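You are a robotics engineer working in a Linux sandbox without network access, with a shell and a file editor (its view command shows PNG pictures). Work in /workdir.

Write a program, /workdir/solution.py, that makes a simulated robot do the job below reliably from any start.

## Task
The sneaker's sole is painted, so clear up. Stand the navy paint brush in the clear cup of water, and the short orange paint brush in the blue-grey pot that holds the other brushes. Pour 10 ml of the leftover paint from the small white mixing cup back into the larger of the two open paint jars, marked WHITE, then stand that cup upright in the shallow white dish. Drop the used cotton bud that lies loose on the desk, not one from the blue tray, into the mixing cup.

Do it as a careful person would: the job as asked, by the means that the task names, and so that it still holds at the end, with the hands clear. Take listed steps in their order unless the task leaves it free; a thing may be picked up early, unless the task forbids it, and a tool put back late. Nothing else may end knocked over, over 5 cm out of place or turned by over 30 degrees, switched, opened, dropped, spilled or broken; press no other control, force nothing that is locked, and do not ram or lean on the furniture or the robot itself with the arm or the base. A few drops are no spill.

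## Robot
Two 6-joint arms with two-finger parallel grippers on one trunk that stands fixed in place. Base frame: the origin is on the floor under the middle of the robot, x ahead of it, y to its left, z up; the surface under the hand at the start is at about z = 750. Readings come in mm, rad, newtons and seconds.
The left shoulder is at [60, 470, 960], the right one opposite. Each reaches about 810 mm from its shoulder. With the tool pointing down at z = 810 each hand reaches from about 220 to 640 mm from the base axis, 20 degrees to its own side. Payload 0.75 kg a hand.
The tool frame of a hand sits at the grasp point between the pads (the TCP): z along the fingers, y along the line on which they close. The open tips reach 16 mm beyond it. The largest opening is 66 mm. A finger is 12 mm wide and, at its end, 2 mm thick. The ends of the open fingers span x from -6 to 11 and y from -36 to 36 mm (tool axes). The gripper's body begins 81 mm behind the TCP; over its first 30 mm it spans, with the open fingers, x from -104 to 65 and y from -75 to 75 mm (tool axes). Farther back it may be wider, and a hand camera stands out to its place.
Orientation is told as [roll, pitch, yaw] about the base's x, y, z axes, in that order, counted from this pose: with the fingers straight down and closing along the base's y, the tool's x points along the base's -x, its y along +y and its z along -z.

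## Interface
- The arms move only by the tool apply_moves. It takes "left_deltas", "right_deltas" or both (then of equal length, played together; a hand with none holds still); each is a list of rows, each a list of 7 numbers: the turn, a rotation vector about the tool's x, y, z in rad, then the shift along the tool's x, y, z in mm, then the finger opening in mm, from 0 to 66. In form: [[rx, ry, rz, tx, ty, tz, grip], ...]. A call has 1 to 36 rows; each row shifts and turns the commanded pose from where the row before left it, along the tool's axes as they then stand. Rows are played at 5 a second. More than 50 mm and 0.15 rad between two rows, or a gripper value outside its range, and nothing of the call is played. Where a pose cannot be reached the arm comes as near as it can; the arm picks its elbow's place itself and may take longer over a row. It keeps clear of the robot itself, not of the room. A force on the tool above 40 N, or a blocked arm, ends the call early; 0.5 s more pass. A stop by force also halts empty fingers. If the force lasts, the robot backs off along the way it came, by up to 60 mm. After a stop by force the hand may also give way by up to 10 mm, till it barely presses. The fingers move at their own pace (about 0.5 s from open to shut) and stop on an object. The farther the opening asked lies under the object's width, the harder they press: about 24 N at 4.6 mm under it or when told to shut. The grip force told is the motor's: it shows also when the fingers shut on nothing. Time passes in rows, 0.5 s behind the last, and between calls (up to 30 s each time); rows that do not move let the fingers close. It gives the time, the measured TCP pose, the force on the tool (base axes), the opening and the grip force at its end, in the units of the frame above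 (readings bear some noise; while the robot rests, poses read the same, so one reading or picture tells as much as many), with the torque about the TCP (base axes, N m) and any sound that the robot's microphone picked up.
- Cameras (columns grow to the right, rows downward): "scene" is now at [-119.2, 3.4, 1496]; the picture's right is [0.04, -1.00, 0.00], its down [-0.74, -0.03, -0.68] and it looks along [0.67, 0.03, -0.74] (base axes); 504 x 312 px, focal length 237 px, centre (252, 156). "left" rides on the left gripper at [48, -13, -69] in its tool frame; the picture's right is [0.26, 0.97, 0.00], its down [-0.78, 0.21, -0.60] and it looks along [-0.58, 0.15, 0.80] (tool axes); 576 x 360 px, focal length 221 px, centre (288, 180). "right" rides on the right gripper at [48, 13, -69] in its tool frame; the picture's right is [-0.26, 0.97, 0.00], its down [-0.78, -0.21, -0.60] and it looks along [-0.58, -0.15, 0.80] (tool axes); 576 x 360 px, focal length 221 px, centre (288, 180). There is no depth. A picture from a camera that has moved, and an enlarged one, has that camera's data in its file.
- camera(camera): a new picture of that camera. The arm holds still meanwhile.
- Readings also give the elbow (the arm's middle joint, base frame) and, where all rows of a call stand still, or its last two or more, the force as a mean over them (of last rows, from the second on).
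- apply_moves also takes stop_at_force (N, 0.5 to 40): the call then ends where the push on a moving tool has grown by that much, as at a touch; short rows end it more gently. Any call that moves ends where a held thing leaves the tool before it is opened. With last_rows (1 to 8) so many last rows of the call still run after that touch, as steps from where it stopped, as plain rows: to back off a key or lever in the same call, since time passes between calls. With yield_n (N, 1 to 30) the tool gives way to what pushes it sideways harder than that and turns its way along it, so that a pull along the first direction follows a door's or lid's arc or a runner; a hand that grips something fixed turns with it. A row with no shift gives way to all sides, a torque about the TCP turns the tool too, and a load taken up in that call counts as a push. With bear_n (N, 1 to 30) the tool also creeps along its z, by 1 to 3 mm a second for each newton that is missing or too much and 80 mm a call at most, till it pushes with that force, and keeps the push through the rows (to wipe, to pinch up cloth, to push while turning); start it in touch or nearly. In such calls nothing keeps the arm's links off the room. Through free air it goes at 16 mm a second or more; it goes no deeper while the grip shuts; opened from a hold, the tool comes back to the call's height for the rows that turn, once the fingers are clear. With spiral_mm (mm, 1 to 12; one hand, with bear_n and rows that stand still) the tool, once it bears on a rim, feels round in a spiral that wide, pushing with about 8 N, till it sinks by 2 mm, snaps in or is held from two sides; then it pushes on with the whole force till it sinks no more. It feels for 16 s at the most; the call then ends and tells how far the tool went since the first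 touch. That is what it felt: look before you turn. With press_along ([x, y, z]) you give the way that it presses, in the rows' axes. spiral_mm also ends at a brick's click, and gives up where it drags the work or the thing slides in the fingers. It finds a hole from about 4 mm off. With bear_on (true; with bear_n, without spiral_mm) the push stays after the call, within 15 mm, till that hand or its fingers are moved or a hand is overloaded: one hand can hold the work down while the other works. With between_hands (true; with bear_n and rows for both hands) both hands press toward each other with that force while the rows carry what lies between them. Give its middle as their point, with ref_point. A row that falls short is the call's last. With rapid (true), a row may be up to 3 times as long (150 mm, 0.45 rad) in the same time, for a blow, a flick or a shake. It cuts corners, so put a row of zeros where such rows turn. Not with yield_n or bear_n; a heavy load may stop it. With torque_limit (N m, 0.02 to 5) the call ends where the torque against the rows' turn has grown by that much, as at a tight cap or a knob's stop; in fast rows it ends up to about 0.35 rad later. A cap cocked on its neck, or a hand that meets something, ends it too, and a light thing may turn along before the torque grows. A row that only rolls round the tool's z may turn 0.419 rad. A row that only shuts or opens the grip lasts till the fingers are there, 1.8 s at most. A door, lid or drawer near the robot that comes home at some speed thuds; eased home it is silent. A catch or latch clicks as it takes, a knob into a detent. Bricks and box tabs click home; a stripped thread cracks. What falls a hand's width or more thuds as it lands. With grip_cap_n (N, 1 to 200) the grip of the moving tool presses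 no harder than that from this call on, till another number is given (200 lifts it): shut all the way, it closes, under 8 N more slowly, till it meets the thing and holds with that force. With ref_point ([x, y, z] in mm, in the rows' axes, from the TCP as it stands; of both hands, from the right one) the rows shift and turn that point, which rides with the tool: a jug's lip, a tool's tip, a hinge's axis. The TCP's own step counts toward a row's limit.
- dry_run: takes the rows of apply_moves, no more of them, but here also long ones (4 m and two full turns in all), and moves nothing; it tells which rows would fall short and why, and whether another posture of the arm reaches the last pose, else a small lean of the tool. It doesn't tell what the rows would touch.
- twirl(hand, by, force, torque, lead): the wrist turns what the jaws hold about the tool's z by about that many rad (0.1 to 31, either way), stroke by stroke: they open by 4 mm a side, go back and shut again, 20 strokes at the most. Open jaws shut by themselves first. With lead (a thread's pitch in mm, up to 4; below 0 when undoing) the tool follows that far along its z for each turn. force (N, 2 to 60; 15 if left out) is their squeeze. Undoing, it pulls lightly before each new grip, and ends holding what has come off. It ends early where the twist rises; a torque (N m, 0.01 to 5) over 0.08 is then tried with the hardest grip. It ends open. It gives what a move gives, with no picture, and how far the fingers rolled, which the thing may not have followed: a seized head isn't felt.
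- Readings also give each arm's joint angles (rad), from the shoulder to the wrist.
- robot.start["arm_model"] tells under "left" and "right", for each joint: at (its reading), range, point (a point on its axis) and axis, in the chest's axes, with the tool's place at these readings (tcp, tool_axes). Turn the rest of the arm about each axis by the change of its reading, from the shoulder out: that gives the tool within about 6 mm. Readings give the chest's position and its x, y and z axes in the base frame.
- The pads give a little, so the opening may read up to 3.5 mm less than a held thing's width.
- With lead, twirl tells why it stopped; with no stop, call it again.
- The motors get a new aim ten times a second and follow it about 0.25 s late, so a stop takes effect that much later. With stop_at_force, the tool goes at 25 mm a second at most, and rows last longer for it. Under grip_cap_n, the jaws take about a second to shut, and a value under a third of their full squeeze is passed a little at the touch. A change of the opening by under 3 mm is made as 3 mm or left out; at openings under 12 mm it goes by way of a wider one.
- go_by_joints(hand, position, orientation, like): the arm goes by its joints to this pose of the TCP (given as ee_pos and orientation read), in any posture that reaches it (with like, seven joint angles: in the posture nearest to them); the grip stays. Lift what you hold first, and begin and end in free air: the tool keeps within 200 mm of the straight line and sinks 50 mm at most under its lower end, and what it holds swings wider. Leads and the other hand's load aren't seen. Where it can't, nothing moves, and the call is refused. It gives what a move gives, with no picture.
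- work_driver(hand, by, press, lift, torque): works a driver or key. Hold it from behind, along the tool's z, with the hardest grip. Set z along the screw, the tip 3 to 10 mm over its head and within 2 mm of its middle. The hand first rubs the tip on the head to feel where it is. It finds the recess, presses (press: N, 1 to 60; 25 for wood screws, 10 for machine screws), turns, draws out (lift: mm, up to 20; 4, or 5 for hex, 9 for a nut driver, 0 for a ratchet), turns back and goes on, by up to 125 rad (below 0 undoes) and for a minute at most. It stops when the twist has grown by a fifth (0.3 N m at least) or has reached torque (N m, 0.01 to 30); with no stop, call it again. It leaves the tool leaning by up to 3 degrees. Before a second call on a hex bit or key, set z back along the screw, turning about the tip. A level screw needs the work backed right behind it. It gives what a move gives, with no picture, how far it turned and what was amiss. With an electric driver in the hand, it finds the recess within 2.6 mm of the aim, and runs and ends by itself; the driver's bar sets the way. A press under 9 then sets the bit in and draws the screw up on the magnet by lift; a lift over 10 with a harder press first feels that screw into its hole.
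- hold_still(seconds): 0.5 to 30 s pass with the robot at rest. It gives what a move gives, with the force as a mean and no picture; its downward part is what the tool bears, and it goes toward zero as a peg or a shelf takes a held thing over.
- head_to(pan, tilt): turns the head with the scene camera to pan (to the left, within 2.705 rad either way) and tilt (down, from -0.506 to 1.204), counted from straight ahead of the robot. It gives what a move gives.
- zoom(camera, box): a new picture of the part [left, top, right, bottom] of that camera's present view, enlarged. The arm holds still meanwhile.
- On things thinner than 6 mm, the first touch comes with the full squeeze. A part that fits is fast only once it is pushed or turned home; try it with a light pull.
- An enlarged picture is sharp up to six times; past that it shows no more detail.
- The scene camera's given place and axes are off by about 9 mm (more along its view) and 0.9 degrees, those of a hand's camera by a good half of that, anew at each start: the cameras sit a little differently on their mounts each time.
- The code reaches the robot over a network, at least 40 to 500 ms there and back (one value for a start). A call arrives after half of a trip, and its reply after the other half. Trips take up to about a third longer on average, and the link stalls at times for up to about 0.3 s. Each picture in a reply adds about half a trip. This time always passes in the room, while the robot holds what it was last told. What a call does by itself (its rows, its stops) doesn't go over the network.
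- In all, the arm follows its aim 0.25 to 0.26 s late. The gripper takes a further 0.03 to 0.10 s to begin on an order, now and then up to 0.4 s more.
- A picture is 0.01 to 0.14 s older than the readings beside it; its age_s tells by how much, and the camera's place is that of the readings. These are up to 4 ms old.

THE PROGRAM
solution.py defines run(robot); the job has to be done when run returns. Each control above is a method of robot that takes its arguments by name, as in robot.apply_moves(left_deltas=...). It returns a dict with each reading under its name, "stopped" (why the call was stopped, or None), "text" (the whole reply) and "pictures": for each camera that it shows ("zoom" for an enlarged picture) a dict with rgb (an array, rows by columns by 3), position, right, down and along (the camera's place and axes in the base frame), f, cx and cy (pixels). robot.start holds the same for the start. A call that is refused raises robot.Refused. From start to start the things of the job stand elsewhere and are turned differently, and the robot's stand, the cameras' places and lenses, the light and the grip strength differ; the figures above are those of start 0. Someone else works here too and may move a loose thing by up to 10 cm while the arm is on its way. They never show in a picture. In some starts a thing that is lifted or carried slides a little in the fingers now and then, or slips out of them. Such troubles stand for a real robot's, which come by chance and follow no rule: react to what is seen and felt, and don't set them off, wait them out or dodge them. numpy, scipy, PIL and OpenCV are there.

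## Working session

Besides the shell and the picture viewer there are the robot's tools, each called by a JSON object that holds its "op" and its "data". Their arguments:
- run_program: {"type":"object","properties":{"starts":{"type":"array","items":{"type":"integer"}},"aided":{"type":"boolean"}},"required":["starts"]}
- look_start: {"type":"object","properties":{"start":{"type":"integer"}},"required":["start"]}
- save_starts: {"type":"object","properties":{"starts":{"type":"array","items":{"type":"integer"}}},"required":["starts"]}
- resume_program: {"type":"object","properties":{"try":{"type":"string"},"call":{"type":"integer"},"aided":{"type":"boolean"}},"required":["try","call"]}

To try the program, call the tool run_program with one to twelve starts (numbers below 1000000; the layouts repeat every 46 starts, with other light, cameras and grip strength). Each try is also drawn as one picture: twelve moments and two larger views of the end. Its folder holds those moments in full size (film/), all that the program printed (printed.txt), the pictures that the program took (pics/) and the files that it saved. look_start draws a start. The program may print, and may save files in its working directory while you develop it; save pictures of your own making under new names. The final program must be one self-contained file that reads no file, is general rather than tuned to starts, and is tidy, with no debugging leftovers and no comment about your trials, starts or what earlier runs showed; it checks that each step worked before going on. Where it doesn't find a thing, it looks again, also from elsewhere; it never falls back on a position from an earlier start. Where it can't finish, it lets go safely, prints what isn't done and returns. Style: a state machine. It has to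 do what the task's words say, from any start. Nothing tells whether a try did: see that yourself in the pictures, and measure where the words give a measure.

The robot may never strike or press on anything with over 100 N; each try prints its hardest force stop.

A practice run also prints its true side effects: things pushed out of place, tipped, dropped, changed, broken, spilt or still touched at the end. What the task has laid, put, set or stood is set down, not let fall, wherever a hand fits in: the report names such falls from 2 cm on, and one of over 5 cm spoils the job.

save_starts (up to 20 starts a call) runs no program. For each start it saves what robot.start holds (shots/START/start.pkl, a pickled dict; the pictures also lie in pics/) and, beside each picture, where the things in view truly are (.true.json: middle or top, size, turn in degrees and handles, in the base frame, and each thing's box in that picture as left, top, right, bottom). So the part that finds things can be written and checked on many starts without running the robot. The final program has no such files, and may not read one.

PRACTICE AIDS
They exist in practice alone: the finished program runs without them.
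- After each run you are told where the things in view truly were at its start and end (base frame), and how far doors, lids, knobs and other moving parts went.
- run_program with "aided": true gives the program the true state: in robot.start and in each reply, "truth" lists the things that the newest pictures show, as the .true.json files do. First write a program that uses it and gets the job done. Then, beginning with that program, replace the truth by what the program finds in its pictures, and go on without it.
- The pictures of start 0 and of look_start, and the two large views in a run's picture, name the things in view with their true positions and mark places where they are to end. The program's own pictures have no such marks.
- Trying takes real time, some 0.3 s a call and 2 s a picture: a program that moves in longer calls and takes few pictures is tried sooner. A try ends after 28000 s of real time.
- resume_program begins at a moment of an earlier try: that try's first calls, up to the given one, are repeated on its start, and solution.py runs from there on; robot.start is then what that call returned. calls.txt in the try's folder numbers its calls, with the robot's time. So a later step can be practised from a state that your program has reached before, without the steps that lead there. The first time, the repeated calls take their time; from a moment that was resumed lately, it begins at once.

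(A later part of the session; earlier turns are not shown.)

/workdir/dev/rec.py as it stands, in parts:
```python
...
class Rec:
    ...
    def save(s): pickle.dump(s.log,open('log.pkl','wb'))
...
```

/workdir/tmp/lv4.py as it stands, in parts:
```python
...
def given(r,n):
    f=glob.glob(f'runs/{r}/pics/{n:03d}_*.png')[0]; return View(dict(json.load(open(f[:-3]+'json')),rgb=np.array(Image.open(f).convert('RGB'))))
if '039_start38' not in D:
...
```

View /workdir/tmp/a.png

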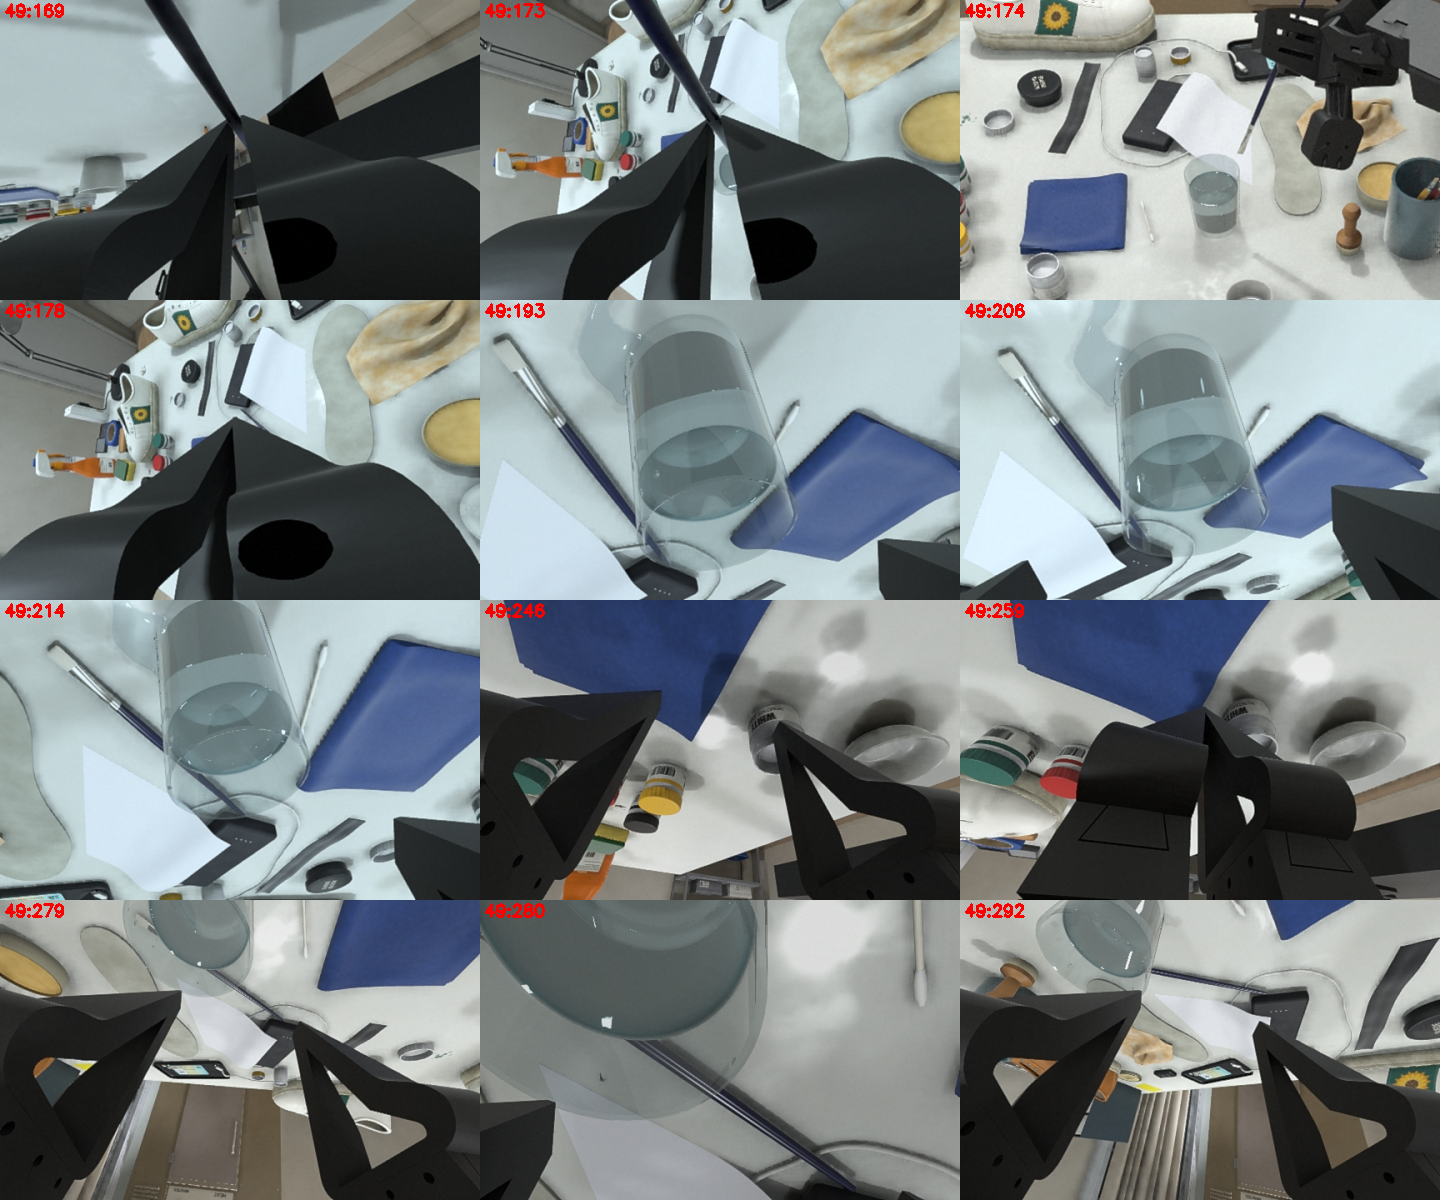

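```bash
cd /workdir && wc -l src/*.py && cat src/h_job.py
```

```text
   164 src/a_geom.py
   131 src/b_arm.py
   441 src/c_vision.py
   205 src/d_survey.py
   408 src/e_rig.py
   212 src/f_plan.py
   108 src/g_gauge.py
   572 src/h_job.py
  2241 total


# ---------------------------------------------------------------------------- the job

DOSE = 10.0              # ml
TILT_PER_ML = 2.2 * DEG  # by which the cup is tipped further for more paint
TRIES = 12               # mishaps after which a chore is given up
LEAST_SCORE = {NAVY: 0.42, ORANGE: 0.42, BUD: 0.75}   # other long edges can pass for a stick


class Job:
    """The state machine: each state is a method that gives the next one."""

    def __init__(self, robot):
        self.robot, self.rig = robot, Rig(robot)
        self.planner = Planner(self.rig)
        self.chores, self.undone = list(CHORES), []
        self.on_desk = [*CAPS, POT, GLASS, NAVY, ORANGE, CUP, JAR, DISH]   # what the head looks for
        self.overview, self.calibrated = None, []
        self.hints = {}              # thing: where it was last, if it has been looked for at all
        self.grasp, self.relaying = None, False
        self.offered = False         # whether a brush that has left the hand may be in its vessel
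        self.way_out = None          # a hand and the pose by which it leaves a tight place
        self.doubtful = []           # vessels that have been found but not yet looked into
        self.refuted = []            # things and places where they were not to be had
        self.sights = {}             # vessel: close pictures of it, posed in its own frame
        self.levels = {}             # vessel: the height of its paint before any is poured
        self.tilts, self.poured = [], False
        self.mishaps = self.relays = 0

    def run(self):
        state = self.wake
        while state:
            try:
                state = state()
            except (Trouble, self.robot.Refused, ValueError) as trouble:   # the last is a fit that broke down
                print(f"trouble: {trouble}")
                if isinstance(trouble, Missing):
                    self.refuted.append((trouble.thing, self.survey.spot(trouble.thing)))
                    self.forget(trouble.thing)
                self.mishaps += 1
                state = self.recover if self.mishaps < 2 * TRIES else self.stop if self.rig.held else None
        for words in self.undone + [chore.words for chore in self.chores]:
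            print(f"not done: {words}")

    @property
    def survey(self):
        return self.rig.survey

    @property
    def chore(self):
        return self.chores[0]

    # -------- finding things

    def wake(self):
        for hand, arm in self.rig.arms.items():
            arm.go_afresh(PARKED[hand])
        self.robot.head_to(pan=0, tilt=0.95)
        self.rig.wide = View(self.robot.camera(camera="scene")["pictures"]["scene"])
        return self.look_over

    def look_over(self):
        """With the arms out of the way, the head finds whatever is not where it was."""
        rig, survey = self.rig, self.survey
        for hand in SIDE:
            rig.park(hand)
        shot, view = rig.head_view(WORK_AREA)
        lost = [thing for thing in self.on_desk if thing not in survey.marks
                or not trace(view, thing, lying_at(survey.state(thing)), 3.0).clear]
        for thing in lost:
            self.forget(thing)
        for pale in (False, True, False):   # what is found corrects the camera's pose for the next round
            for thing in lost:
                if (thing.colour == "white") == pale and thing not in survey.marks:
                    self.locate(view, thing, find(view, thing, WORK_AREA))
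            survey.absorb(shot, [view], lost)
        rig.clutter = clutter_columns(view)
        for thing in survey.marks:
            if isinstance(thing, Round):
                rig.clutter = outside(rig.clutter, survey.state(thing), thing.girth + 12)
        if POT in lost:
            rig.standing[POT] = ANY_BRUSHES
        self.overview = view
        return self.choose

    def forget(self, thing):
        if thing in self.survey.marks:
            self.hints[thing] = [self.survey.state(thing)[:2]]
            del self.survey.marks[thing]

    def locate(self, view, thing, candidates):
        """Marks a thing at the first of these places that shows it clearly and that no other thing takes.

        A place that has been refuted comes last, and after a second time not at all.
        """
        others = [(self.survey.spot(other), 0.8 * other.girth) for other in self.survey.marks
                  if isinstance(other, Round)]

        def refusals(state):
            return sum(other is thing and np.linalg.norm(state[:2] - spot[:2]) < 25 for other, spot in self.refuted)

        for score, state in sorted(candidates, key=lambda candidate: refusals(candidate[1])):
            free = refusals(state) < 2 and all(np.linalg.norm(state[:2] - spot[:2]) > foot for spot, foot in others)
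            if free and score > LEAST_SCORE.get(thing, -1) and trace(view, thing, lying_at(state), 4.0).clear:
                self.survey.mark(thing, state)
                if thing not in CAPS:
                    self.rig.unseen = outside(self.rig.unseen, state, 150)
                if thing in (GLASS, CUP, JAR, DISH) and thing not in self.doubtful:
                    self.doubtful.append(thing)
                return True
        return False

    def calibrate(self, hand):
        spots = sorted((self.survey.spot(thing, 30) for thing in self.survey.marks),
                       key=lambda spot: np.linalg.norm(spot[:2] - [380, 150 * SIDE[hand]]))
        if len(spots) < 4:
            raise Trouble("the head makes out too little on the desk")
        first = self.mishaps % min(3, len(spots) - 3)   # each new attempt looks elsewhere
        self.rig.calibrate(hand, np.mean(spots[first:first + 4], 0))
        self.calibrated.append(hand)
        return self.look_over

    def examine(self, vessel):
        """Looks into a vessel from three sides, with the arm that will work there, and measures the cup's paint."""
        rig, views = self.rig, []
        hand = nearer_hand(self.survey.spot(POT if vessel is GLASS else JAR) if {POT, JAR} <= set(self.survey.marks)
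                           else self.survey.spot(vessel))
        rig.arms[hand].grip = OPEN
        for turn, distance in ((0, 190), (-55, 140), (55, 140)):
            spot = self.survey.spot(vessel, vessel.height - 10)
            rig.travel(hand, rig.viewpoint(hand, spot, turn * DEG, 15 * DEG, distance + 0.5 * (vessel.height - 45)))
            try:
                views.append(self.survey.around(vessel, rig.close_up(hand, vessel)[1]))
            except Missing:
                continue
        if not views:
            raise Missing(vessel)
        self.sights[vessel] = views
        if vessel is CUP and not self.tilts:
            self.levels[CUP] = paint_height(views, CUP)
        return self.choose

    def search(self, thing):
        """Looks for a thing with the hands' cameras, all over the desk if need be.

        Where it is suspected they look from three sides, since the desk's glare may hide it from one.
        """
        rig, last = self.rig, self.hints.setdefault(thing, [])

        def closer(places):
            return [(middle[:2], 70, turn) for middle in places for turn in (0, 60, -60)]

        suspects = find(rig.mask_things(self.overview), thing, WORK_AREA)[:3]
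        sweep = sorted(np.column_stack(combinations((280, 420, 560), range(-450, 451, 150))),
                       key=lambda middle: np.linalg.norm(middle - (last or [WORK_AREA.middle])[0]))
        looks = closer([state for score, state in suspects if thing is not BUD or score > 0.65] + last)
        looks += [(middle, 115, 0) for middle in sweep]
        while looks:
            middle, half, turn = looks.pop(0)
            spot, area = np.r_[middle, DESK], Area(middle, (half, half))
            hand, turn = nearer_hand(spot), turn + (0, 20, -20)[self.mishaps % 3]
            rig.arms[hand].grip = OPEN
            try:
                pose = rig.viewpoint(hand, spot, turn * DEG, -10 * DEG, 165 + half)
            except Trouble:
                continue
            rig.travel(hand, pose)
            view = rig.mask_things(rig.look(hand, detail=area.corners(0))[-1 if thing is BUD else 0])
            candidates = find(view, thing, area)
            if self.locate(view, thing, candidates):
                return self.choose
            if half > 100 and thing is BUD:
                looks = closer([state for _, state in candidates[:1]]) + looks
        if thing is BUD and self.chore.thing is not BUD:
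            return self.choose
        self.refuted.clear()
        self.mishaps += TRIES // 3 + 1
        raise Trouble(f"the {thing.name} is nowhere to be seen")

    def sticks_in(self, hand, vessel, thing, end):
        """Looks into a vessel, from several sides if need be; gives balls round the sticks of this kind in it."""
        rig = self.rig
        rig.arms[hand].grip = OPEN
        for turn, tilt in ((0, 0), (60, -15), (-60, -15), (30, 15)):
            spot = self.survey.spot(vessel, vessel.height)
            rig.travel(hand, rig.viewpoint(hand, spot, turn * DEG, tilt * DEG, 100 + 1.3 * vessel.height))
            whole, close = rig.close_up(hand, vessel, 2.2)
            desk = whole.desk_colour(Area(spot, (150, 150)))
            sticks = leaning_sticks(self.survey.around(vessel, close), desk, vessel, thing, end)
            found = [balls for clarity, balls in sticks if clarity > 0.45]
            if found:
                return np.vstack(found)
        return NO_LOAD

    def inspect_pot(self):
        self.rig.standing[POT] = self.sticks_in(nearer_hand(self.survey.spot(POT)), POT, OTHER_BRUSH, -1)
        return self.choose

    # -------- choosing and picking up

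    def choose(self):
        rig = self.rig
        if not self.chores:
            return None
        if self.mishaps >= TRIES:
            return self.lay_down if rig.held else self.give_up
        for hand in SIDE:
            if hand not in self.calibrated:
                return partial(self.calibrate, hand)
        while self.doubtful and not rig.held:
            vessel = self.doubtful.pop()
            if vessel in self.survey.marks:
                return partial(self.examine, vessel)
        chore = self.chore
        pouring = chore.thing is CUP and not self.poured
        if self.offered and not rig.held and chore.vessel in self.survey.marks:
            return self.verify_stick
        for thing in [chore.vessel] + [JAR] * pouring + [chore.thing] * (not rig.held):
            if thing not in self.survey.marks:
                return self.lay_down if rig.held else partial(self.search, thing)
        if POT in self.survey.marks and rig.standing[POT] is ANY_BRUSHES:
            if not rig.held:
                return self.inspect_pot
            if chore.vessel is POT:
                return self.lay_down
        if rig.held:
            return self.delivery()
        if BUD not in self.hints:
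            return partial(self.search, BUD)
        if pouring and CUP not in self.levels:
            return partial(self.examine, CUP)
        if chore.thing is NAVY and BUD in self.survey.marks:
            self.planner.reserve(CHORES[-1])
        cost, self.grasp = self.planner.best_grasp(chore, True, pouring)
        self.relaying = False
        if cost > 14 + 10 * self.relays:
            least, grasp = self.planner.best_grasp(chore)
            if cost - least > 10 and self.relays < 2:
                self.grasp, self.relaying = grasp, True
        if self.grasp is None:
            raise Missing(chore.thing, "cannot be taken")
        return self.pick

    def delivery(self):
        if self.relaying:
            return self.lay_down
        if isinstance(self.chore.thing, Stick):
            return self.insert
        return self.stand_cup if self.poured else self.pour

    def pick(self):
        rig, thing, grasp = self.rig, self.chore.thing, self.grasp
        hand, arm = grasp.hand, rig.arms[grasp.hand]

        def taking(height):
            return shifted(lying_at(self.survey.state(thing)) @ grasp.tool, height * UP)

        arm.grip, planned = OPEN, taking(APPROACH)
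        rig.travel(hand, planned, within=3)
        rig.look(hand, thing)
        if gap(planned, taking(APPROACH))[0] > 10:
            self.mishaps += 1
            return self.choose
        self.way_out = hand, taking(APPROACH + 15)
        arm.set_grip(grasp.opening)
        rig.slide(hand, taking(22), within=2.5)
        if isinstance(thing, Stick):
            rig.slide(hand, taking(7), 6)
            arm.touch_down()
            if abs(grasp.tool[2, 1]) > 0.1:   # the lower finger of a banked hand rises as it closes
                arm.set_grip(grasp.opening - 12)
                arm.touch_down()
            arm.pinch()
        else:
            rig.slide(hand, taking(1), 6, within=2.5)
            arm.set_grip(0, grip_cap_n=10)
        rig.held[hand] = thing, grasp.hold
        tucked = PLATFORM_EDGE + 18 - place(lying_at(self.survey.state(thing)), hull(thing))[:, 0].min()
        self.forget(thing)
        if thing in self.on_desk:
            self.on_desk.remove(thing)
        if tucked > 0:
            self.way_out = hand, shifted(self.way_out[1], tucked * AHEAD)
            rig.slide(hand, shifted(rig.tool(hand), 14 * UP), 6)
            rig.slide(hand, shifted(rig.tool(hand), tucked * AHEAD), 6)
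        self.leave()
        self.check_hold(rig.picture(hand)[1])
        return self.delivery()

    def leave(self):
        if self.way_out:
            (hand, pose), self.way_out = self.way_out, None
            self.rig.slide(hand, pose, 9)

    def check_hold(self, view, head=None):
        """Makes sure that the thing is in the hand, and finds how it sits there; tells how far its foot has shifted.

        For a stick that takes the head's picture as well.
        """
        rig, hand = self.rig, self.grasp.hand
        (thing, hold), width = rig.held[hand], rig.arms[hand].width
        views = [view.posed(self.survey.mount(hand))]
        views[0].clear = np.ones_like(view.clear)
        if thing is not CUP:
            rig.mask_fingers(hand, views[0], width)
        if head:
            views.append(head.posed(np.linalg.inv(rig.tool(hand)) @ head.pose))
        clarity, found = fit_hold(views, thing, hold)
        if width < (40 if thing is CUP else 1.5):
            self.let_go(OPEN)
            raise Trouble(f"the {thing.name} is not in the hand")
        foot = np.zeros(3) if thing is CUP else thing.axis(self.grasp.end * thing.length / 2)
        shift = np.linalg.norm(place(found, foot) - place(hold, foot))
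        watched = head and views[1].sees(place(found, thing.outline()[0])).mean() > 0.4
        if clarity < 0.4 or not (thing is CUP or watched and shift > 7):
            return 0.0
        rig.held[hand] = thing, found
        return shift

    def let_go(self, opening):
        """Opens the fingers; the thing counts as lying on the desk till it is seen in its vessel."""
        hand = self.grasp.hand
        thing = self.rig.held.pop(hand)[0]
        if thing is not BUD:
            self.on_desk.append(thing)
        self.rig.arms[hand].set_grip(opening)

    # -------- delivering sticks

    def watch(self, vessel, thing):
        """The head's picture of a vessel and of the stick over it; the vessel must not be gone."""
        spot = self.survey.spot(vessel)
        view = self.rig.head_view(Area(spot, (60, 60)), vessel.height + 0.7 * thing.length)[1]
        seen = trace(view, vessel, lying_at(self.survey.state(vessel)), 5.0)
        if seen.shown > 0.4 and seen.quality < 0.55:
            raise Trouble(f"the {vessel.name} does not show where it was")
        return view

    def insert(self):
        rig, chore, hand = self.rig, self.chore, self.grasp.hand
        self.offered = chore.thing is not BUD
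        for _ in range(4):
            hold = rig.held[hand][1]
            poses = self.planner.insertion(hand, chore, hold, self.grasp.end)[1]
            if poses is None:
                return self.lay_down
            over, low = poses
            rig.travel(hand, over, within=4)
            if not self.check_hold(rig.look(hand)[0], self.watch(chore.vessel, chore.thing)):
                break
        else:
            raise Trouble(f"the {chore.thing.name} keeps shifting in the fingers")
        self.way_out = hand, over
        rig.slide(hand, low, 8, within=4)
        self.watch(chore.vessel, chore.thing)
        self.let_go(AJAR + 8)
        rig.arms[hand].rest(1.0)
        self.way_out = hand, shifted(low, -55 * low[:3, 2])
        self.leave()
        if chore.thing is NAVY:
            top = heading(bearing(-(low @ hold)[:3, 0]))
            rig.standing[GLASS] = rod(5 * UP - 23 * top, 171 * UP + 87 * top, 12)
        return self.verify_stick

    def verify_stick(self):
        rig, chore = self.rig, self.chore
        found = self.sticks_in(self.grasp.hand, chore.vessel, chore.thing, self.grasp.end)
        self.offered = False
        if not len(found):
            raise Trouble(f"the {chore.thing.name} does not show in the {chore.vessel.name}")
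        self.forget(chore.thing)
        rig.standing[chore.vessel] = np.vstack([found, rig.standing[POT]]) if chore.vessel is POT else found
        return self.next_chore

    # -------- pouring

    def approach(self, vessel, plan):
        """Brings the cup to where its hand sees the vessel over the lip; gives the direction and that pose."""
        rig, hand = self.rig, self.grasp.hand
        way = plan(hand, rig.held[hand][1])[1]
        if way is None:
            raise Trouble(f"the cup cannot be brought to the {vessel.name}")
        yaw, ready = way
        self.leave()
        rig.travel(hand, upright(ready) @ np.linalg.inv(rig.held[hand][1]))
        self.way_out = hand, rig.tool(hand)
        self.check_hold(rig.picture(hand)[1])
        self.carry([ready], 12, 4)
        return yaw, ready, self.look_past_cup(vessel)

    def look_past_cup(self, vessel):
        whole, close = self.rig.close_up(self.grasp.hand, vessel, 4.0)
        self.check_hold(whole)
        self.rig.mask_hand(self.grasp.hand, close)
        return self.survey.around(vessel, close)

    def jar_level(self, ready):
        """The paint's height in the jar; where the cup hides it, a further tilt lets the camera see past the lip."""
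        for tilt in (8 * DEG, 16 * DEG):
            view = self.look_past_cup(JAR)
            try:
                return paint_height([view], JAR)
            except Trouble:
                self.carry([turned(ready, tilt * ready[:3, 1], place(ready, LIP))], 10, 4)
        return paint_height([self.look_past_cup(JAR)], JAR)

    def carry(self, cups, step, within=None, slack=0.25 * DEG):
        """Moves the held cup through these poses."""
        rig, hand = self.rig, self.grasp.hand
        tools = [rig.tool(hand), *(np.array(cups) @ np.linalg.inv(rig.held[hand][1]))]
        path = [q for start, end in itertools.pairwise(tools) for q in rig.straight(hand, start, end)]
        rig.arms[hand].follow(paced(hand, path, step), slack)
        if within:
            rig.arms[hand].settle(path[-1], within)

    def cup_tilt(self):
        hand = self.grasp.hand
        return np.arccos((self.rig.tool(hand) @ self.rig.held[hand][1])[2, 2])

    def pour(self):
        """Tips the cup over the jar to a tilt at which just the rest should stay in it, and measures the dose."""
        rig, hand = self.rig, self.grasp.hand
        if not self.tilts:
            self.tilts.append(dosing_tilt(self.levels[CUP]))
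        wanted = self.tilts[-1]
        yaw, ready, view = self.approach(JAR, self.planner.pour)
        if JAR not in self.levels:
            self.levels[JAR] = paint_height([view, *self.sights.get(JAR, [])], JAR)

        def arc(tilt, back=0.0):
            return tipped(JAR, self.survey.spot(JAR), yaw, tilt, back)

        tilts = np.linspace(READY, wanted - 1.5 * DEG, 9)
        self.carry([arc(tilts[0], 30), arc(tilts[2], 20)], 12, 3)
        self.look_past_cup(JAR)
        self.carry([arc(tilts[2])], 8, 3)
        self.carry([arc(tilt) for tilt in tilts[3:]], 10)
        for _ in range(3):
            self.check_hold(rig.picture(hand)[1])
            if self.cup_tilt() > wanted - 0.7 * DEG:
                break
            self.carry([arc(wanted)], 10, slack=0.6 * DEG)
        rig.arms[hand].rest(5)
        self.carry([arc(tilt) for tilt in tilts[-2:2:-1]], 14)
        rig.arms[hand].rest(5)   # for the last drop on the lip
        self.carry([*map(arc, tilts[2::-1]), ready], 14, 4)
        level = self.jar_level(ready)
        dose = JAR.volume(self.levels[JAR], level)
        if dose < 0.93 * DOSE and level < JAR.height - 4 and wanted < self.tilts[0] + 7 * DEG:
            self.tilts.append(wanted + TILT_PER_ML * min(DOSE - dose, 2.5))
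            return self.pour
        print(f"by its level the jar has got {dose:.1f} ml")
        if abs(dose - DOSE) > 0.2 * DOSE:
            self.undone.append(f"pour just {DOSE:.0f} ml of paint back")
        self.poured, self.mishaps = True, 0
        self.leave()
        return self.stand_cup

    def stand_cup(self):
        rig, hand = self.rig, self.grasp.hand
        yaw = self.approach(DISH, self.planner.setting)[0]
        spot = self.survey.spot(DISH)
        self.carry([frame(rot_z(yaw), spot + 50 * UP)], 12, 3)
        self.way_out = hand, rig.tool(hand)
        self.check_hold(rig.picture(hand)[1])
        self.carry([frame(rot_z(yaw), spot + 20 * UP)], 8, 2)
        toe = place(np.linalg.inv(rig.held[hand][1]), finger_corners(52, 1))[:, 2].min()
        self.carry([frame(rot_z(yaw), spot + max(DISH.bore[0][0] - 0.5, DISH.height + 5 - toe) * UP)], 4)
        self.let_go(59)
        rig.slide(hand, shifted(rig.tool(hand), 12 * UP), 6)
        rig.arms[hand].grip = OPEN
        self.survey.mark(CUP_IN_DISH, self.survey.state(DISH))
        self.way_out = hand, shifted(rig.tool(hand), 45 * UP)
        self.leave()
        return self.verify_cup

    def verify_cup(self):
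        """Sees, from several sides if need be, that the cup stands in the dish."""
        rig, hand, survey = self.rig, self.grasp.hand, self.survey
        spot, floor = survey.spot(DISH), DISH.bore[0][0]
        for turn in (0, 60, -60):
            rig.travel(hand, rig.viewpoint(hand, spot + 40 * UP, turn * DEG, 3 * DEG, 150))
            view = rig.look(hand, detail=spot + hull(CUP_IN_DISH) * [1.3, 1.3, 1.1])[1]
            cup = trace(view, CUP_IN_DISH, lying_at(survey.state(DISH)), 8.0)
            view.hide(survey.spot(CUP_IN_DISH, floor) + hull(CUP), 1)
            if cup.clear and trace(view, DISH, lying_at(survey.state(DISH)), 5.0).clear:
                break
        else:
            del survey.marks[CUP_IN_DISH]
            raise Trouble("the cup does not show in the dish")
        del survey.marks[DISH]
        self.on_desk[self.on_desk.index(DISH)] = CUP_IN_DISH
        return self.next_chore

    # -------- going on

    def lay_down(self):
        """Lays the thing on a free place of the desk, from where it is easier to take."""
        rig, hand = self.rig, self.grasp.hand
        thing, hold = rig.held[hand]
        state = self.planner.laying(self.grasp, self.chore, hold)[1]
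        if state is None:
            raise Trouble(f"there is no place to lay the {thing.name} down")
        low = lying_at(state) @ np.linalg.inv(hold)
        rig.travel(hand, shifted(low, APPROACH * UP), within=4)
        rig.look(hand)
        self.way_out = hand, shifted(low, (APPROACH + 15) * UP)
        rig.slide(hand, shifted(low, 12 * UP), 8, within=3)
        rig.slide(hand, shifted(low, (thing is not CUP) * 2 * UP), 4)
        self.let_go(self.grasp.opening)
        self.survey.mark(thing, state)
        self.relays, self.offered = self.relays + 1, False
        self.leave()
        if thing in (NAVY, ORANGE):   # in full view it shows best which way round it lies
            self.forget(thing)
        return self.look_over

    def stop(self):
        """Lowers what is still in the hand as far as there is room, lets go of it and draws back."""
        rig, hand = self.rig, self.grasp.hand
        start, obstacles, load = rig.tool(hand), rig.obstacles(), rig.load(hand)
        low = start
        while rig.clearance(hand, rig.joints(hand, low), obstacles, load=load) > 5 \
                and (place(low, load[:, :3])[:, 2] - load[:, 3]).min() > DESK + 3:
            low = shifted(low, -4 * UP)
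        try:
            rig.slide(hand, low, 8)
        finally:
            self.let_go(self.grasp.opening)
        rig.slide(hand, start)

    def next_chore(self):
        thing = self.chores.pop(0).thing
        if thing in self.on_desk and thing not in self.survey.marks:
            self.on_desk.remove(thing)
        self.rig.shunned.clear()
        self.mishaps, self.relays, self.offered = 0, 0, False
        return self.look_over

    def give_up(self):
        self.undone.append(self.chore.words)
        if self.chore.thing is CUP:   # the bud must not end in paint that is still to go back
            self.undone.append(self.chores.pop().words)
        return self.next_chore

    def recover(self):
        """Gets clear, sees whether the thing is still in the hand, and takes stock of the desk."""
        rig = self.rig
        rig.shunned += [rig.tool(hand) for hand in SIDE if not rig.is_parked(hand)]
        for hand, arm in rig.arms.items():
            if arm.grip == 0 and hand not in rig.held:
                arm.set_grip(self.grasp.opening)
        self.leave()
        for hand in list(rig.held):
            self.check_hold(rig.picture(hand)[1])
        if self.chores and self.chore.thing is BUD:
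            self.forget(BUD)
        return self.look_over


def dosing_tilt(level):
    """The tilt at which nearly the dose has run out of a cup that was filled to this height."""
    return (74.9 + 1.8 * (21 - level)) * DEG


def nearer_hand(spot):
    return "left" if spot[1] > 0 else "right"


def run(robot):
    Job(robot).run()
```

```bash
cd /workdir && ./py - <<'E'
import glob,numpy as np,cv2
from PIL import Image
r='046_start149'
def L(n): return np.array(Image.open(glob.glob(f'runs/{r}/pics/{n:03d}_*.png')[0]).convert('RGB'))
for n in (174,183,184,185,186,187,188,193,197,201,210,219): print(n,L(n).shape)
T=[]
for n in (174,184,197,201,210,219):
    im=cv2.resize(L(n),(720,450),interpolation=cv2.INTER_CUBIC); cv2.putText(im,str(n),(4,20),0,.7,(255,0,0),2); T.append(im)
Image.fromarray(np.vstack([np.hstack(T[i:i+2]) for i in range(0,6,2)])).save('tmp/a.png')
E
```

```text
174 (312, 504, 3)
183 (312, 504, 3)
184 (312, 504, 3)
185 (312, 504, 3)
186 (312, 504, 3)
187 (312, 504, 3)
188 (312, 504, 3)
193 (360, 576, 3)
197 (360, 576, 3)
201 (360, 576, 3)
210 (360, 576, 3)
219 (360, 576, 3)
```

View /workdir/tmp/a.png

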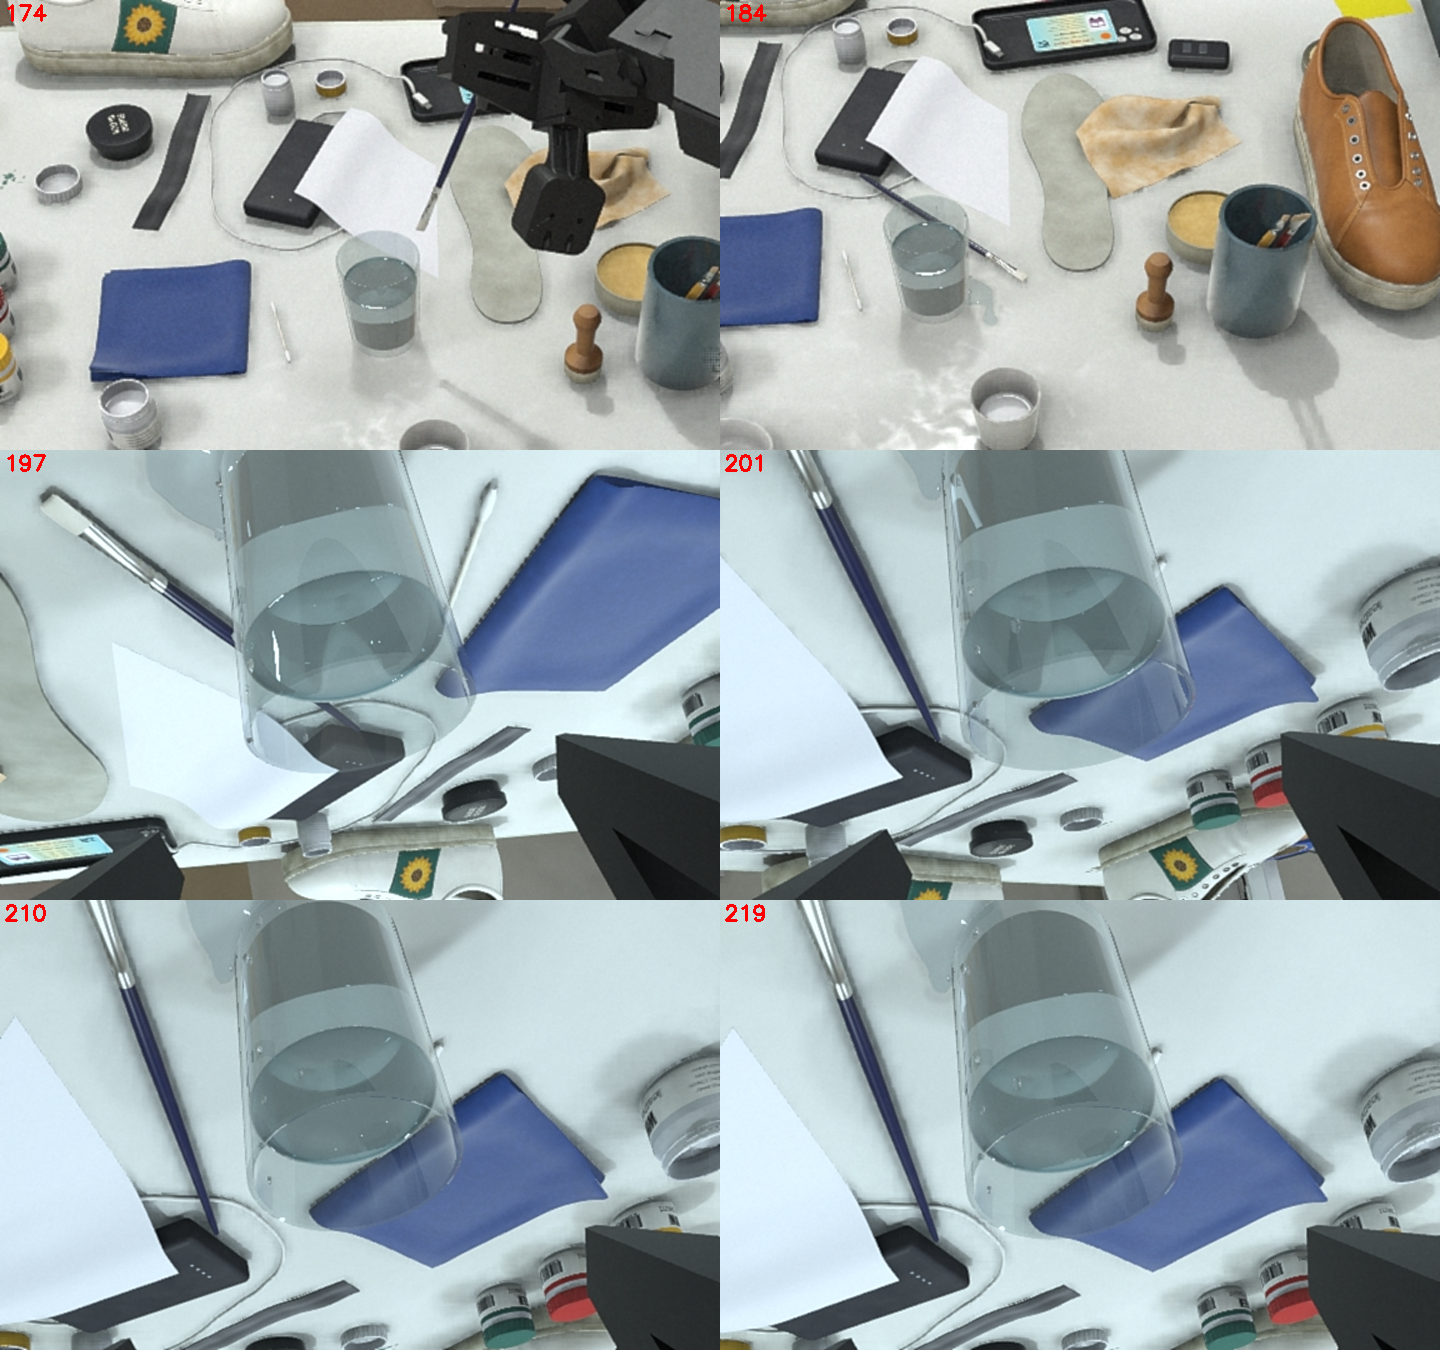

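```bash
cd /workdir && ls dev tmp | head -120 && cat dev/rec.py dev/j1.py && cat mk py
```

```text
dev:
base0.py
e1.py
e2.py
e3.py
fake.py
gt.py
j1.py
j2.py
j3.py
j4.py
kin0.py
lay.py
off.py
p1.py
p2.py
p3.py
rec.py
replay.py
s1.py
side.py
sub.py
vz.py
x1.py

tmp:
004_start0.res
004_start0_left.jit
004_start0_left.png
004_start0_right.jit
004_start0_right.png
004_start17.res
004_start17_left.jit
004_start17_left.png
004_start17_right.jit
004_start17_right.png
a.png
a1.png
b.png
b1.py
b2.py
ba.py
bd0.py
bd1.py
bd2.py
bf.py
bl.py
budlooks.pkl
buds.pkl
c.png
c1.py
c_new.py
cv.py
d1.py
dirs.pkl
dose.npy
dq_004_start0_left.png
dq_004_start0_right.png
dq_004_start17_left.png
dq_004_start17_right.png
dr.py
e.py
e1.py
e2.py
e3.py
e4.py
e5.py
ed1.py
ed2.py
ed3.py
g4.py
gr.py
h1.py
h2.py
hb2.py
hd.py
hd2.py
head0.pkl
head1.pkl
head2.pkl
head3.pkl
head4.pkl
head5.pkl
heads.pkl
idx.py
ins.pkl
j7.py
j8.py
jarviews.pkl
keep.py
l1.py
l2.py
l3.py
lag.py
lay.py
lev_008_start1.png
lev_008_start2.png
lev_008_start3.png
lev_009_start2.png
levels.pkl
levels2.pkl
lint.py
ln.py
lv1.py
lv10.pkl
lv10.py
lv11.py
lv2.py
lv3.py
lv4.py
lv5.py
lv6.py
lv7.py
lv8.py
lv9.py
m.png
m.py
mont.py
o.txt
o1.txt
import pickle, time
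class Rec:
    def __init__(s,robot):
        s._r=robot; s.start=robot.start; s.Refused=robot.Refused; s.log=[('start',{},robot.start)]; s.tag=''; s.truth={}
        s._t(robot.start)
    def _t(s,o):
        for t in o.get('truth') or []: s.truth[t['name']]=t
    def __getattr__(s,name):
        def f(**k):
            o=getattr(s._r,name)(**k); o['tag']=s.tag; s.log.append((name,k,o)); s._t(o)
            return o
        return f
    def save(s): pickle.dump(s.log,open('log.pkl','wb'))
np.set_printoptions(precision=2,suppress=True,linewidth=200)


LOG=open('dbg.txt','w')
def dbg(*a): print(*a,file=LOG,flush=True)
TN={'mixing cup':'mixing cup','cup in the dish':'mixing cup','white paint jar':'white paint jar','white dish':'white paint dish','cup of water':'rinsing cup','brush pot':'brush pot','navy brush':'navy paint brush','orange brush':'short orange paint brush','cotton bud':'cotton bud'}
def sn(t): return t.name.split()[-1 if t in(CUP,JAR,DISH,GLASS,POT,BUD) else 0] if t is not CUP_IN_DISH else 'cupd'
def wrap(cls,name,after=None):
    f=getattr(cls,name)
    def g(self,*a,**k):
        R=REC[0]; old=R.tag; R.tag=(old+'/' if old else '')+name+(':'+sn(JOB[0].chores[0].thing) if not old and JOB[0].chores else '')
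        if not old and name!='choose': dbg('== %s t=%.0f call %d'%(R.tag,max(e[2].get('clock',0) for e in R.log[-30:]),len(R.log)),*[getattr(x,'name',x) for x in a])
        try:
            o=f(self,*a,**k)
            if after: after(self,o,*a,**k)
            return o
        except Exception as e:
            if not old: dbg('   !!',repr(e)[:300])
            raise
        finally: R.tag=old
    g.__name__=name; setattr(cls,name,g)
REC=[None]; JOB=[None]
def note(**k): REC[0].log[-1][2].setdefault('note',{}).update(k)
def snapshot(rig): S=rig.survey; return dict(marks={t.name:S.state(t).copy() for t in S.marks},held={h:(t.name,H) for h,(t,H) in rig.held.items()},tools={h:rig.tool(h) for h in SIDE},mounts={h:S.mount(h) for h in SIDE},widths={h:a.width for h,a in rig.arms.items()},standing={v.name:b for v,b in rig.standing.items()})
_abs=Survey.absorb
def absorb(S,shot,V,things,reach=4.,target=None):
    p0=S.camera(shot)[0]; s0=S.state(target).copy() if target else None; seen=_abs(S,shot,V,things,reach,target); rig=JOB[0].rig
    if 'look' in REC[0].tag.split('/')[-1:] and shot.hand!='head':
        P=[e for e in REC[0].log if e[2].get('pictures')][-len(V):]
        for e,v in zip(P,V): e[2]['note']=dict(snapshot(rig),pose=v.pose,clear=np.packbits(v.clear))
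        dbg('   look',shot.hand[0],'%.0fmm'%gap(p0,V[0].pose)[0],' '.join('%s%s %.2f/%.1f'%('*'*(t is target),sn(t),s.quality,s.shown) for t,s in seen.items() if t is target or s.shown>.3 and not s.clear),'+%d'%sum(s.clear for t,s in seen.items() if t is not target),(S.state(target)-s0)[:2].round(1) if target else '')
    return seen
Survey.absorb=absorb
def a_head(rig,o,*a,**k): note(**snapshot(rig),pose=o[1].pose,mosaic=dict(rgb=o[1].rgb,f=o[1].f,centre=o[1].centre),clear=np.packbits(o[1].clear))
def a_pic(rig,o,hand): note(**snapshot(rig),pose=rig.tool(hand)@rig.survey.mount(hand))
def a_over(job,o):
    S=job.survey; T=REC[0].truth
    dbg('   '+' '.join('%s %s'%(sn(t),(S.state(t)[:2]-(T[TN[t.name]]['centre'][:2] if T.get(TN.get(t.name)) else 0)).round().astype(int) if t in S.marks else 'MISSING') for t in job.on_desk if t not in CAPS or t not in S.marks))
_fit=fit_hold
def fit_hold(views,thing,hold):
    c,h=_fit(views,thing,hold); D=h@np.linalg.inv(hold); a=JOB[0].rig.arms[JOB[0].grasp.hand]; dbg('   hold%d %.2f'%(len(views),c),(rotvec(D[:3,:3])/DEG).round(1),D[:3,3].round(1),'width',a.width,'tilt %.1f'%(np.arccos((JOB[0].rig.tool(a.hand)@h)[2,2])/DEG) if thing is CUP else '',*([('true',(place(np.linalg.inv(JOB[0].rig.tool(a.hand)),REC[0].truth[TN[thing.name]]['centre'])-place(hold,[0,0,22.6 if thing is CUP else thing.level])).round().tolist())] if REC[0].truth else [])); return c,h
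_ls=leaning_sticks
def leaning_sticks(*a):
    F=_ls(*a); dbg('   sticks',' '.join('%.2f%s'%(c,b[-1,:3].round()) for c,b in F)); return F
_ph=paint_height
def paint_height(V,ves):
    o=_ph(V,ves); dbg('   level',sn(ves),'[ 0 %.1f ]'%o); return o
_fb=find_bud
def find_bud(v,a):
    F=_fb(v,a); dbg('   buds',' '.join('%.2f%s'%(c,s[:2].round()) for c,s in F)); return F
_vol=Round.volume
def vol(s,a,b): o=_vol(s,a,b); dbg('   DOSE %.1f'%o); return o
Round.volume=vol
_rt=Rig.route
def route(s,*a):
    t=time.process_time(); o=_rt(s,*a); t=time.process_time()-t
    if t>2: dbg('   route %.1fs'%t,len(o))
    return o
Rig.route=route
def a_watch(job,v,ves,th): s=trace(v,ves,lying_at(job.survey.state(ves)),5.); dbg('   watch %.2f/%.1f/%.1f'%(s.quality,s.shown,s.shift))
def a_choose(job,o):
    g=job.grasp
    if getattr(o,'__name__','')=='pick': dbg('   grasp',g.hand,'relay' if job.relaying else '','tilt %.0f bank %.0f skew %.0f'%(-np.degrees(np.arcsin(g.tool[2,0])),np.degrees(np.arcsin(g.tool[2,1])),np.degrees(np.arctan((g.opening-AJAR)/10))),g.end)
def toez(arm): return min(place(JOB[0].rig.tool(arm.hand),[[x,y*(arm.width/2+2),16] for x in(-5.5,8.3) for y in(-1,1)])[:,2])-DESK
def a_shut(arm,o,opening=0,**k):
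    if opening==0 and k.get('grip_cap_n')!=6: dbg('   shut: width',arm.width,'force',arm.force,'toe z %.1f'%(min(place(JOB[0].rig.tool(arm.hand),[[x,y,16] for x in(-5.5,8.3) for y in(-2,2)])[:,2])-DESK))
for n in 'wake look_over calibrate search inspect_pot choose pick insert verify_stick verify_cup examine stop pour stand_cup lay_down recover give_up watch'.split(): wrap(Job,n,{'look_over':a_over,'choose':a_choose,'watch':a_watch,'pour':lambda j,o:dbg('   tilts',np.array(j.tilts)/DEG)}.get(n))
wrap(Rig,'look'); wrap(Rig,'head_view',a_head); wrap(Rig,'picture',a_pic); wrap(Arm,'set_grip',a_shut); wrap(Arm,'touch_down',lambda arm,o:dbg('   touch %.1f'%toez(arm)))
_t=Rec._t
def t2(s,o):
    job=JOB[0]
    for t in o.get('truth') or []:
        old=s.truth.get(t['name']); held=[TN[x.name] for x,_ in job.rig.held.values()] if job else []
        if old and t['name'] not in held and t['name'] in TN.values() and np.linalg.norm(np.subtract(old['centre'],t['centre']))>8 and 'clock' in o or old and 'clock' not in o and t['name'] not in held and t['name'] in TN.values() and np.linalg.norm(np.subtract(old['centre'],t['centre']))>8:
            dbg('   MOVED',len(s.log),t['name'],old['centre'],t['centre'],'t',o.get('clock'))
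    _t(s,o)
Rec._t=t2
def run(robot):
    r=REC[0]=Rec(robot); job=JOB[0]=Job(r)
    try: job.run()
    finally: r.save()
#!/bin/bash
cd /workdir; cat src/[a-h]_*.py "$@" > solution.py
#!/bin/bash
cd /workdir; PYTHONPATH=$PYTHONPATH:/workdir/dev exec python "$@"
```

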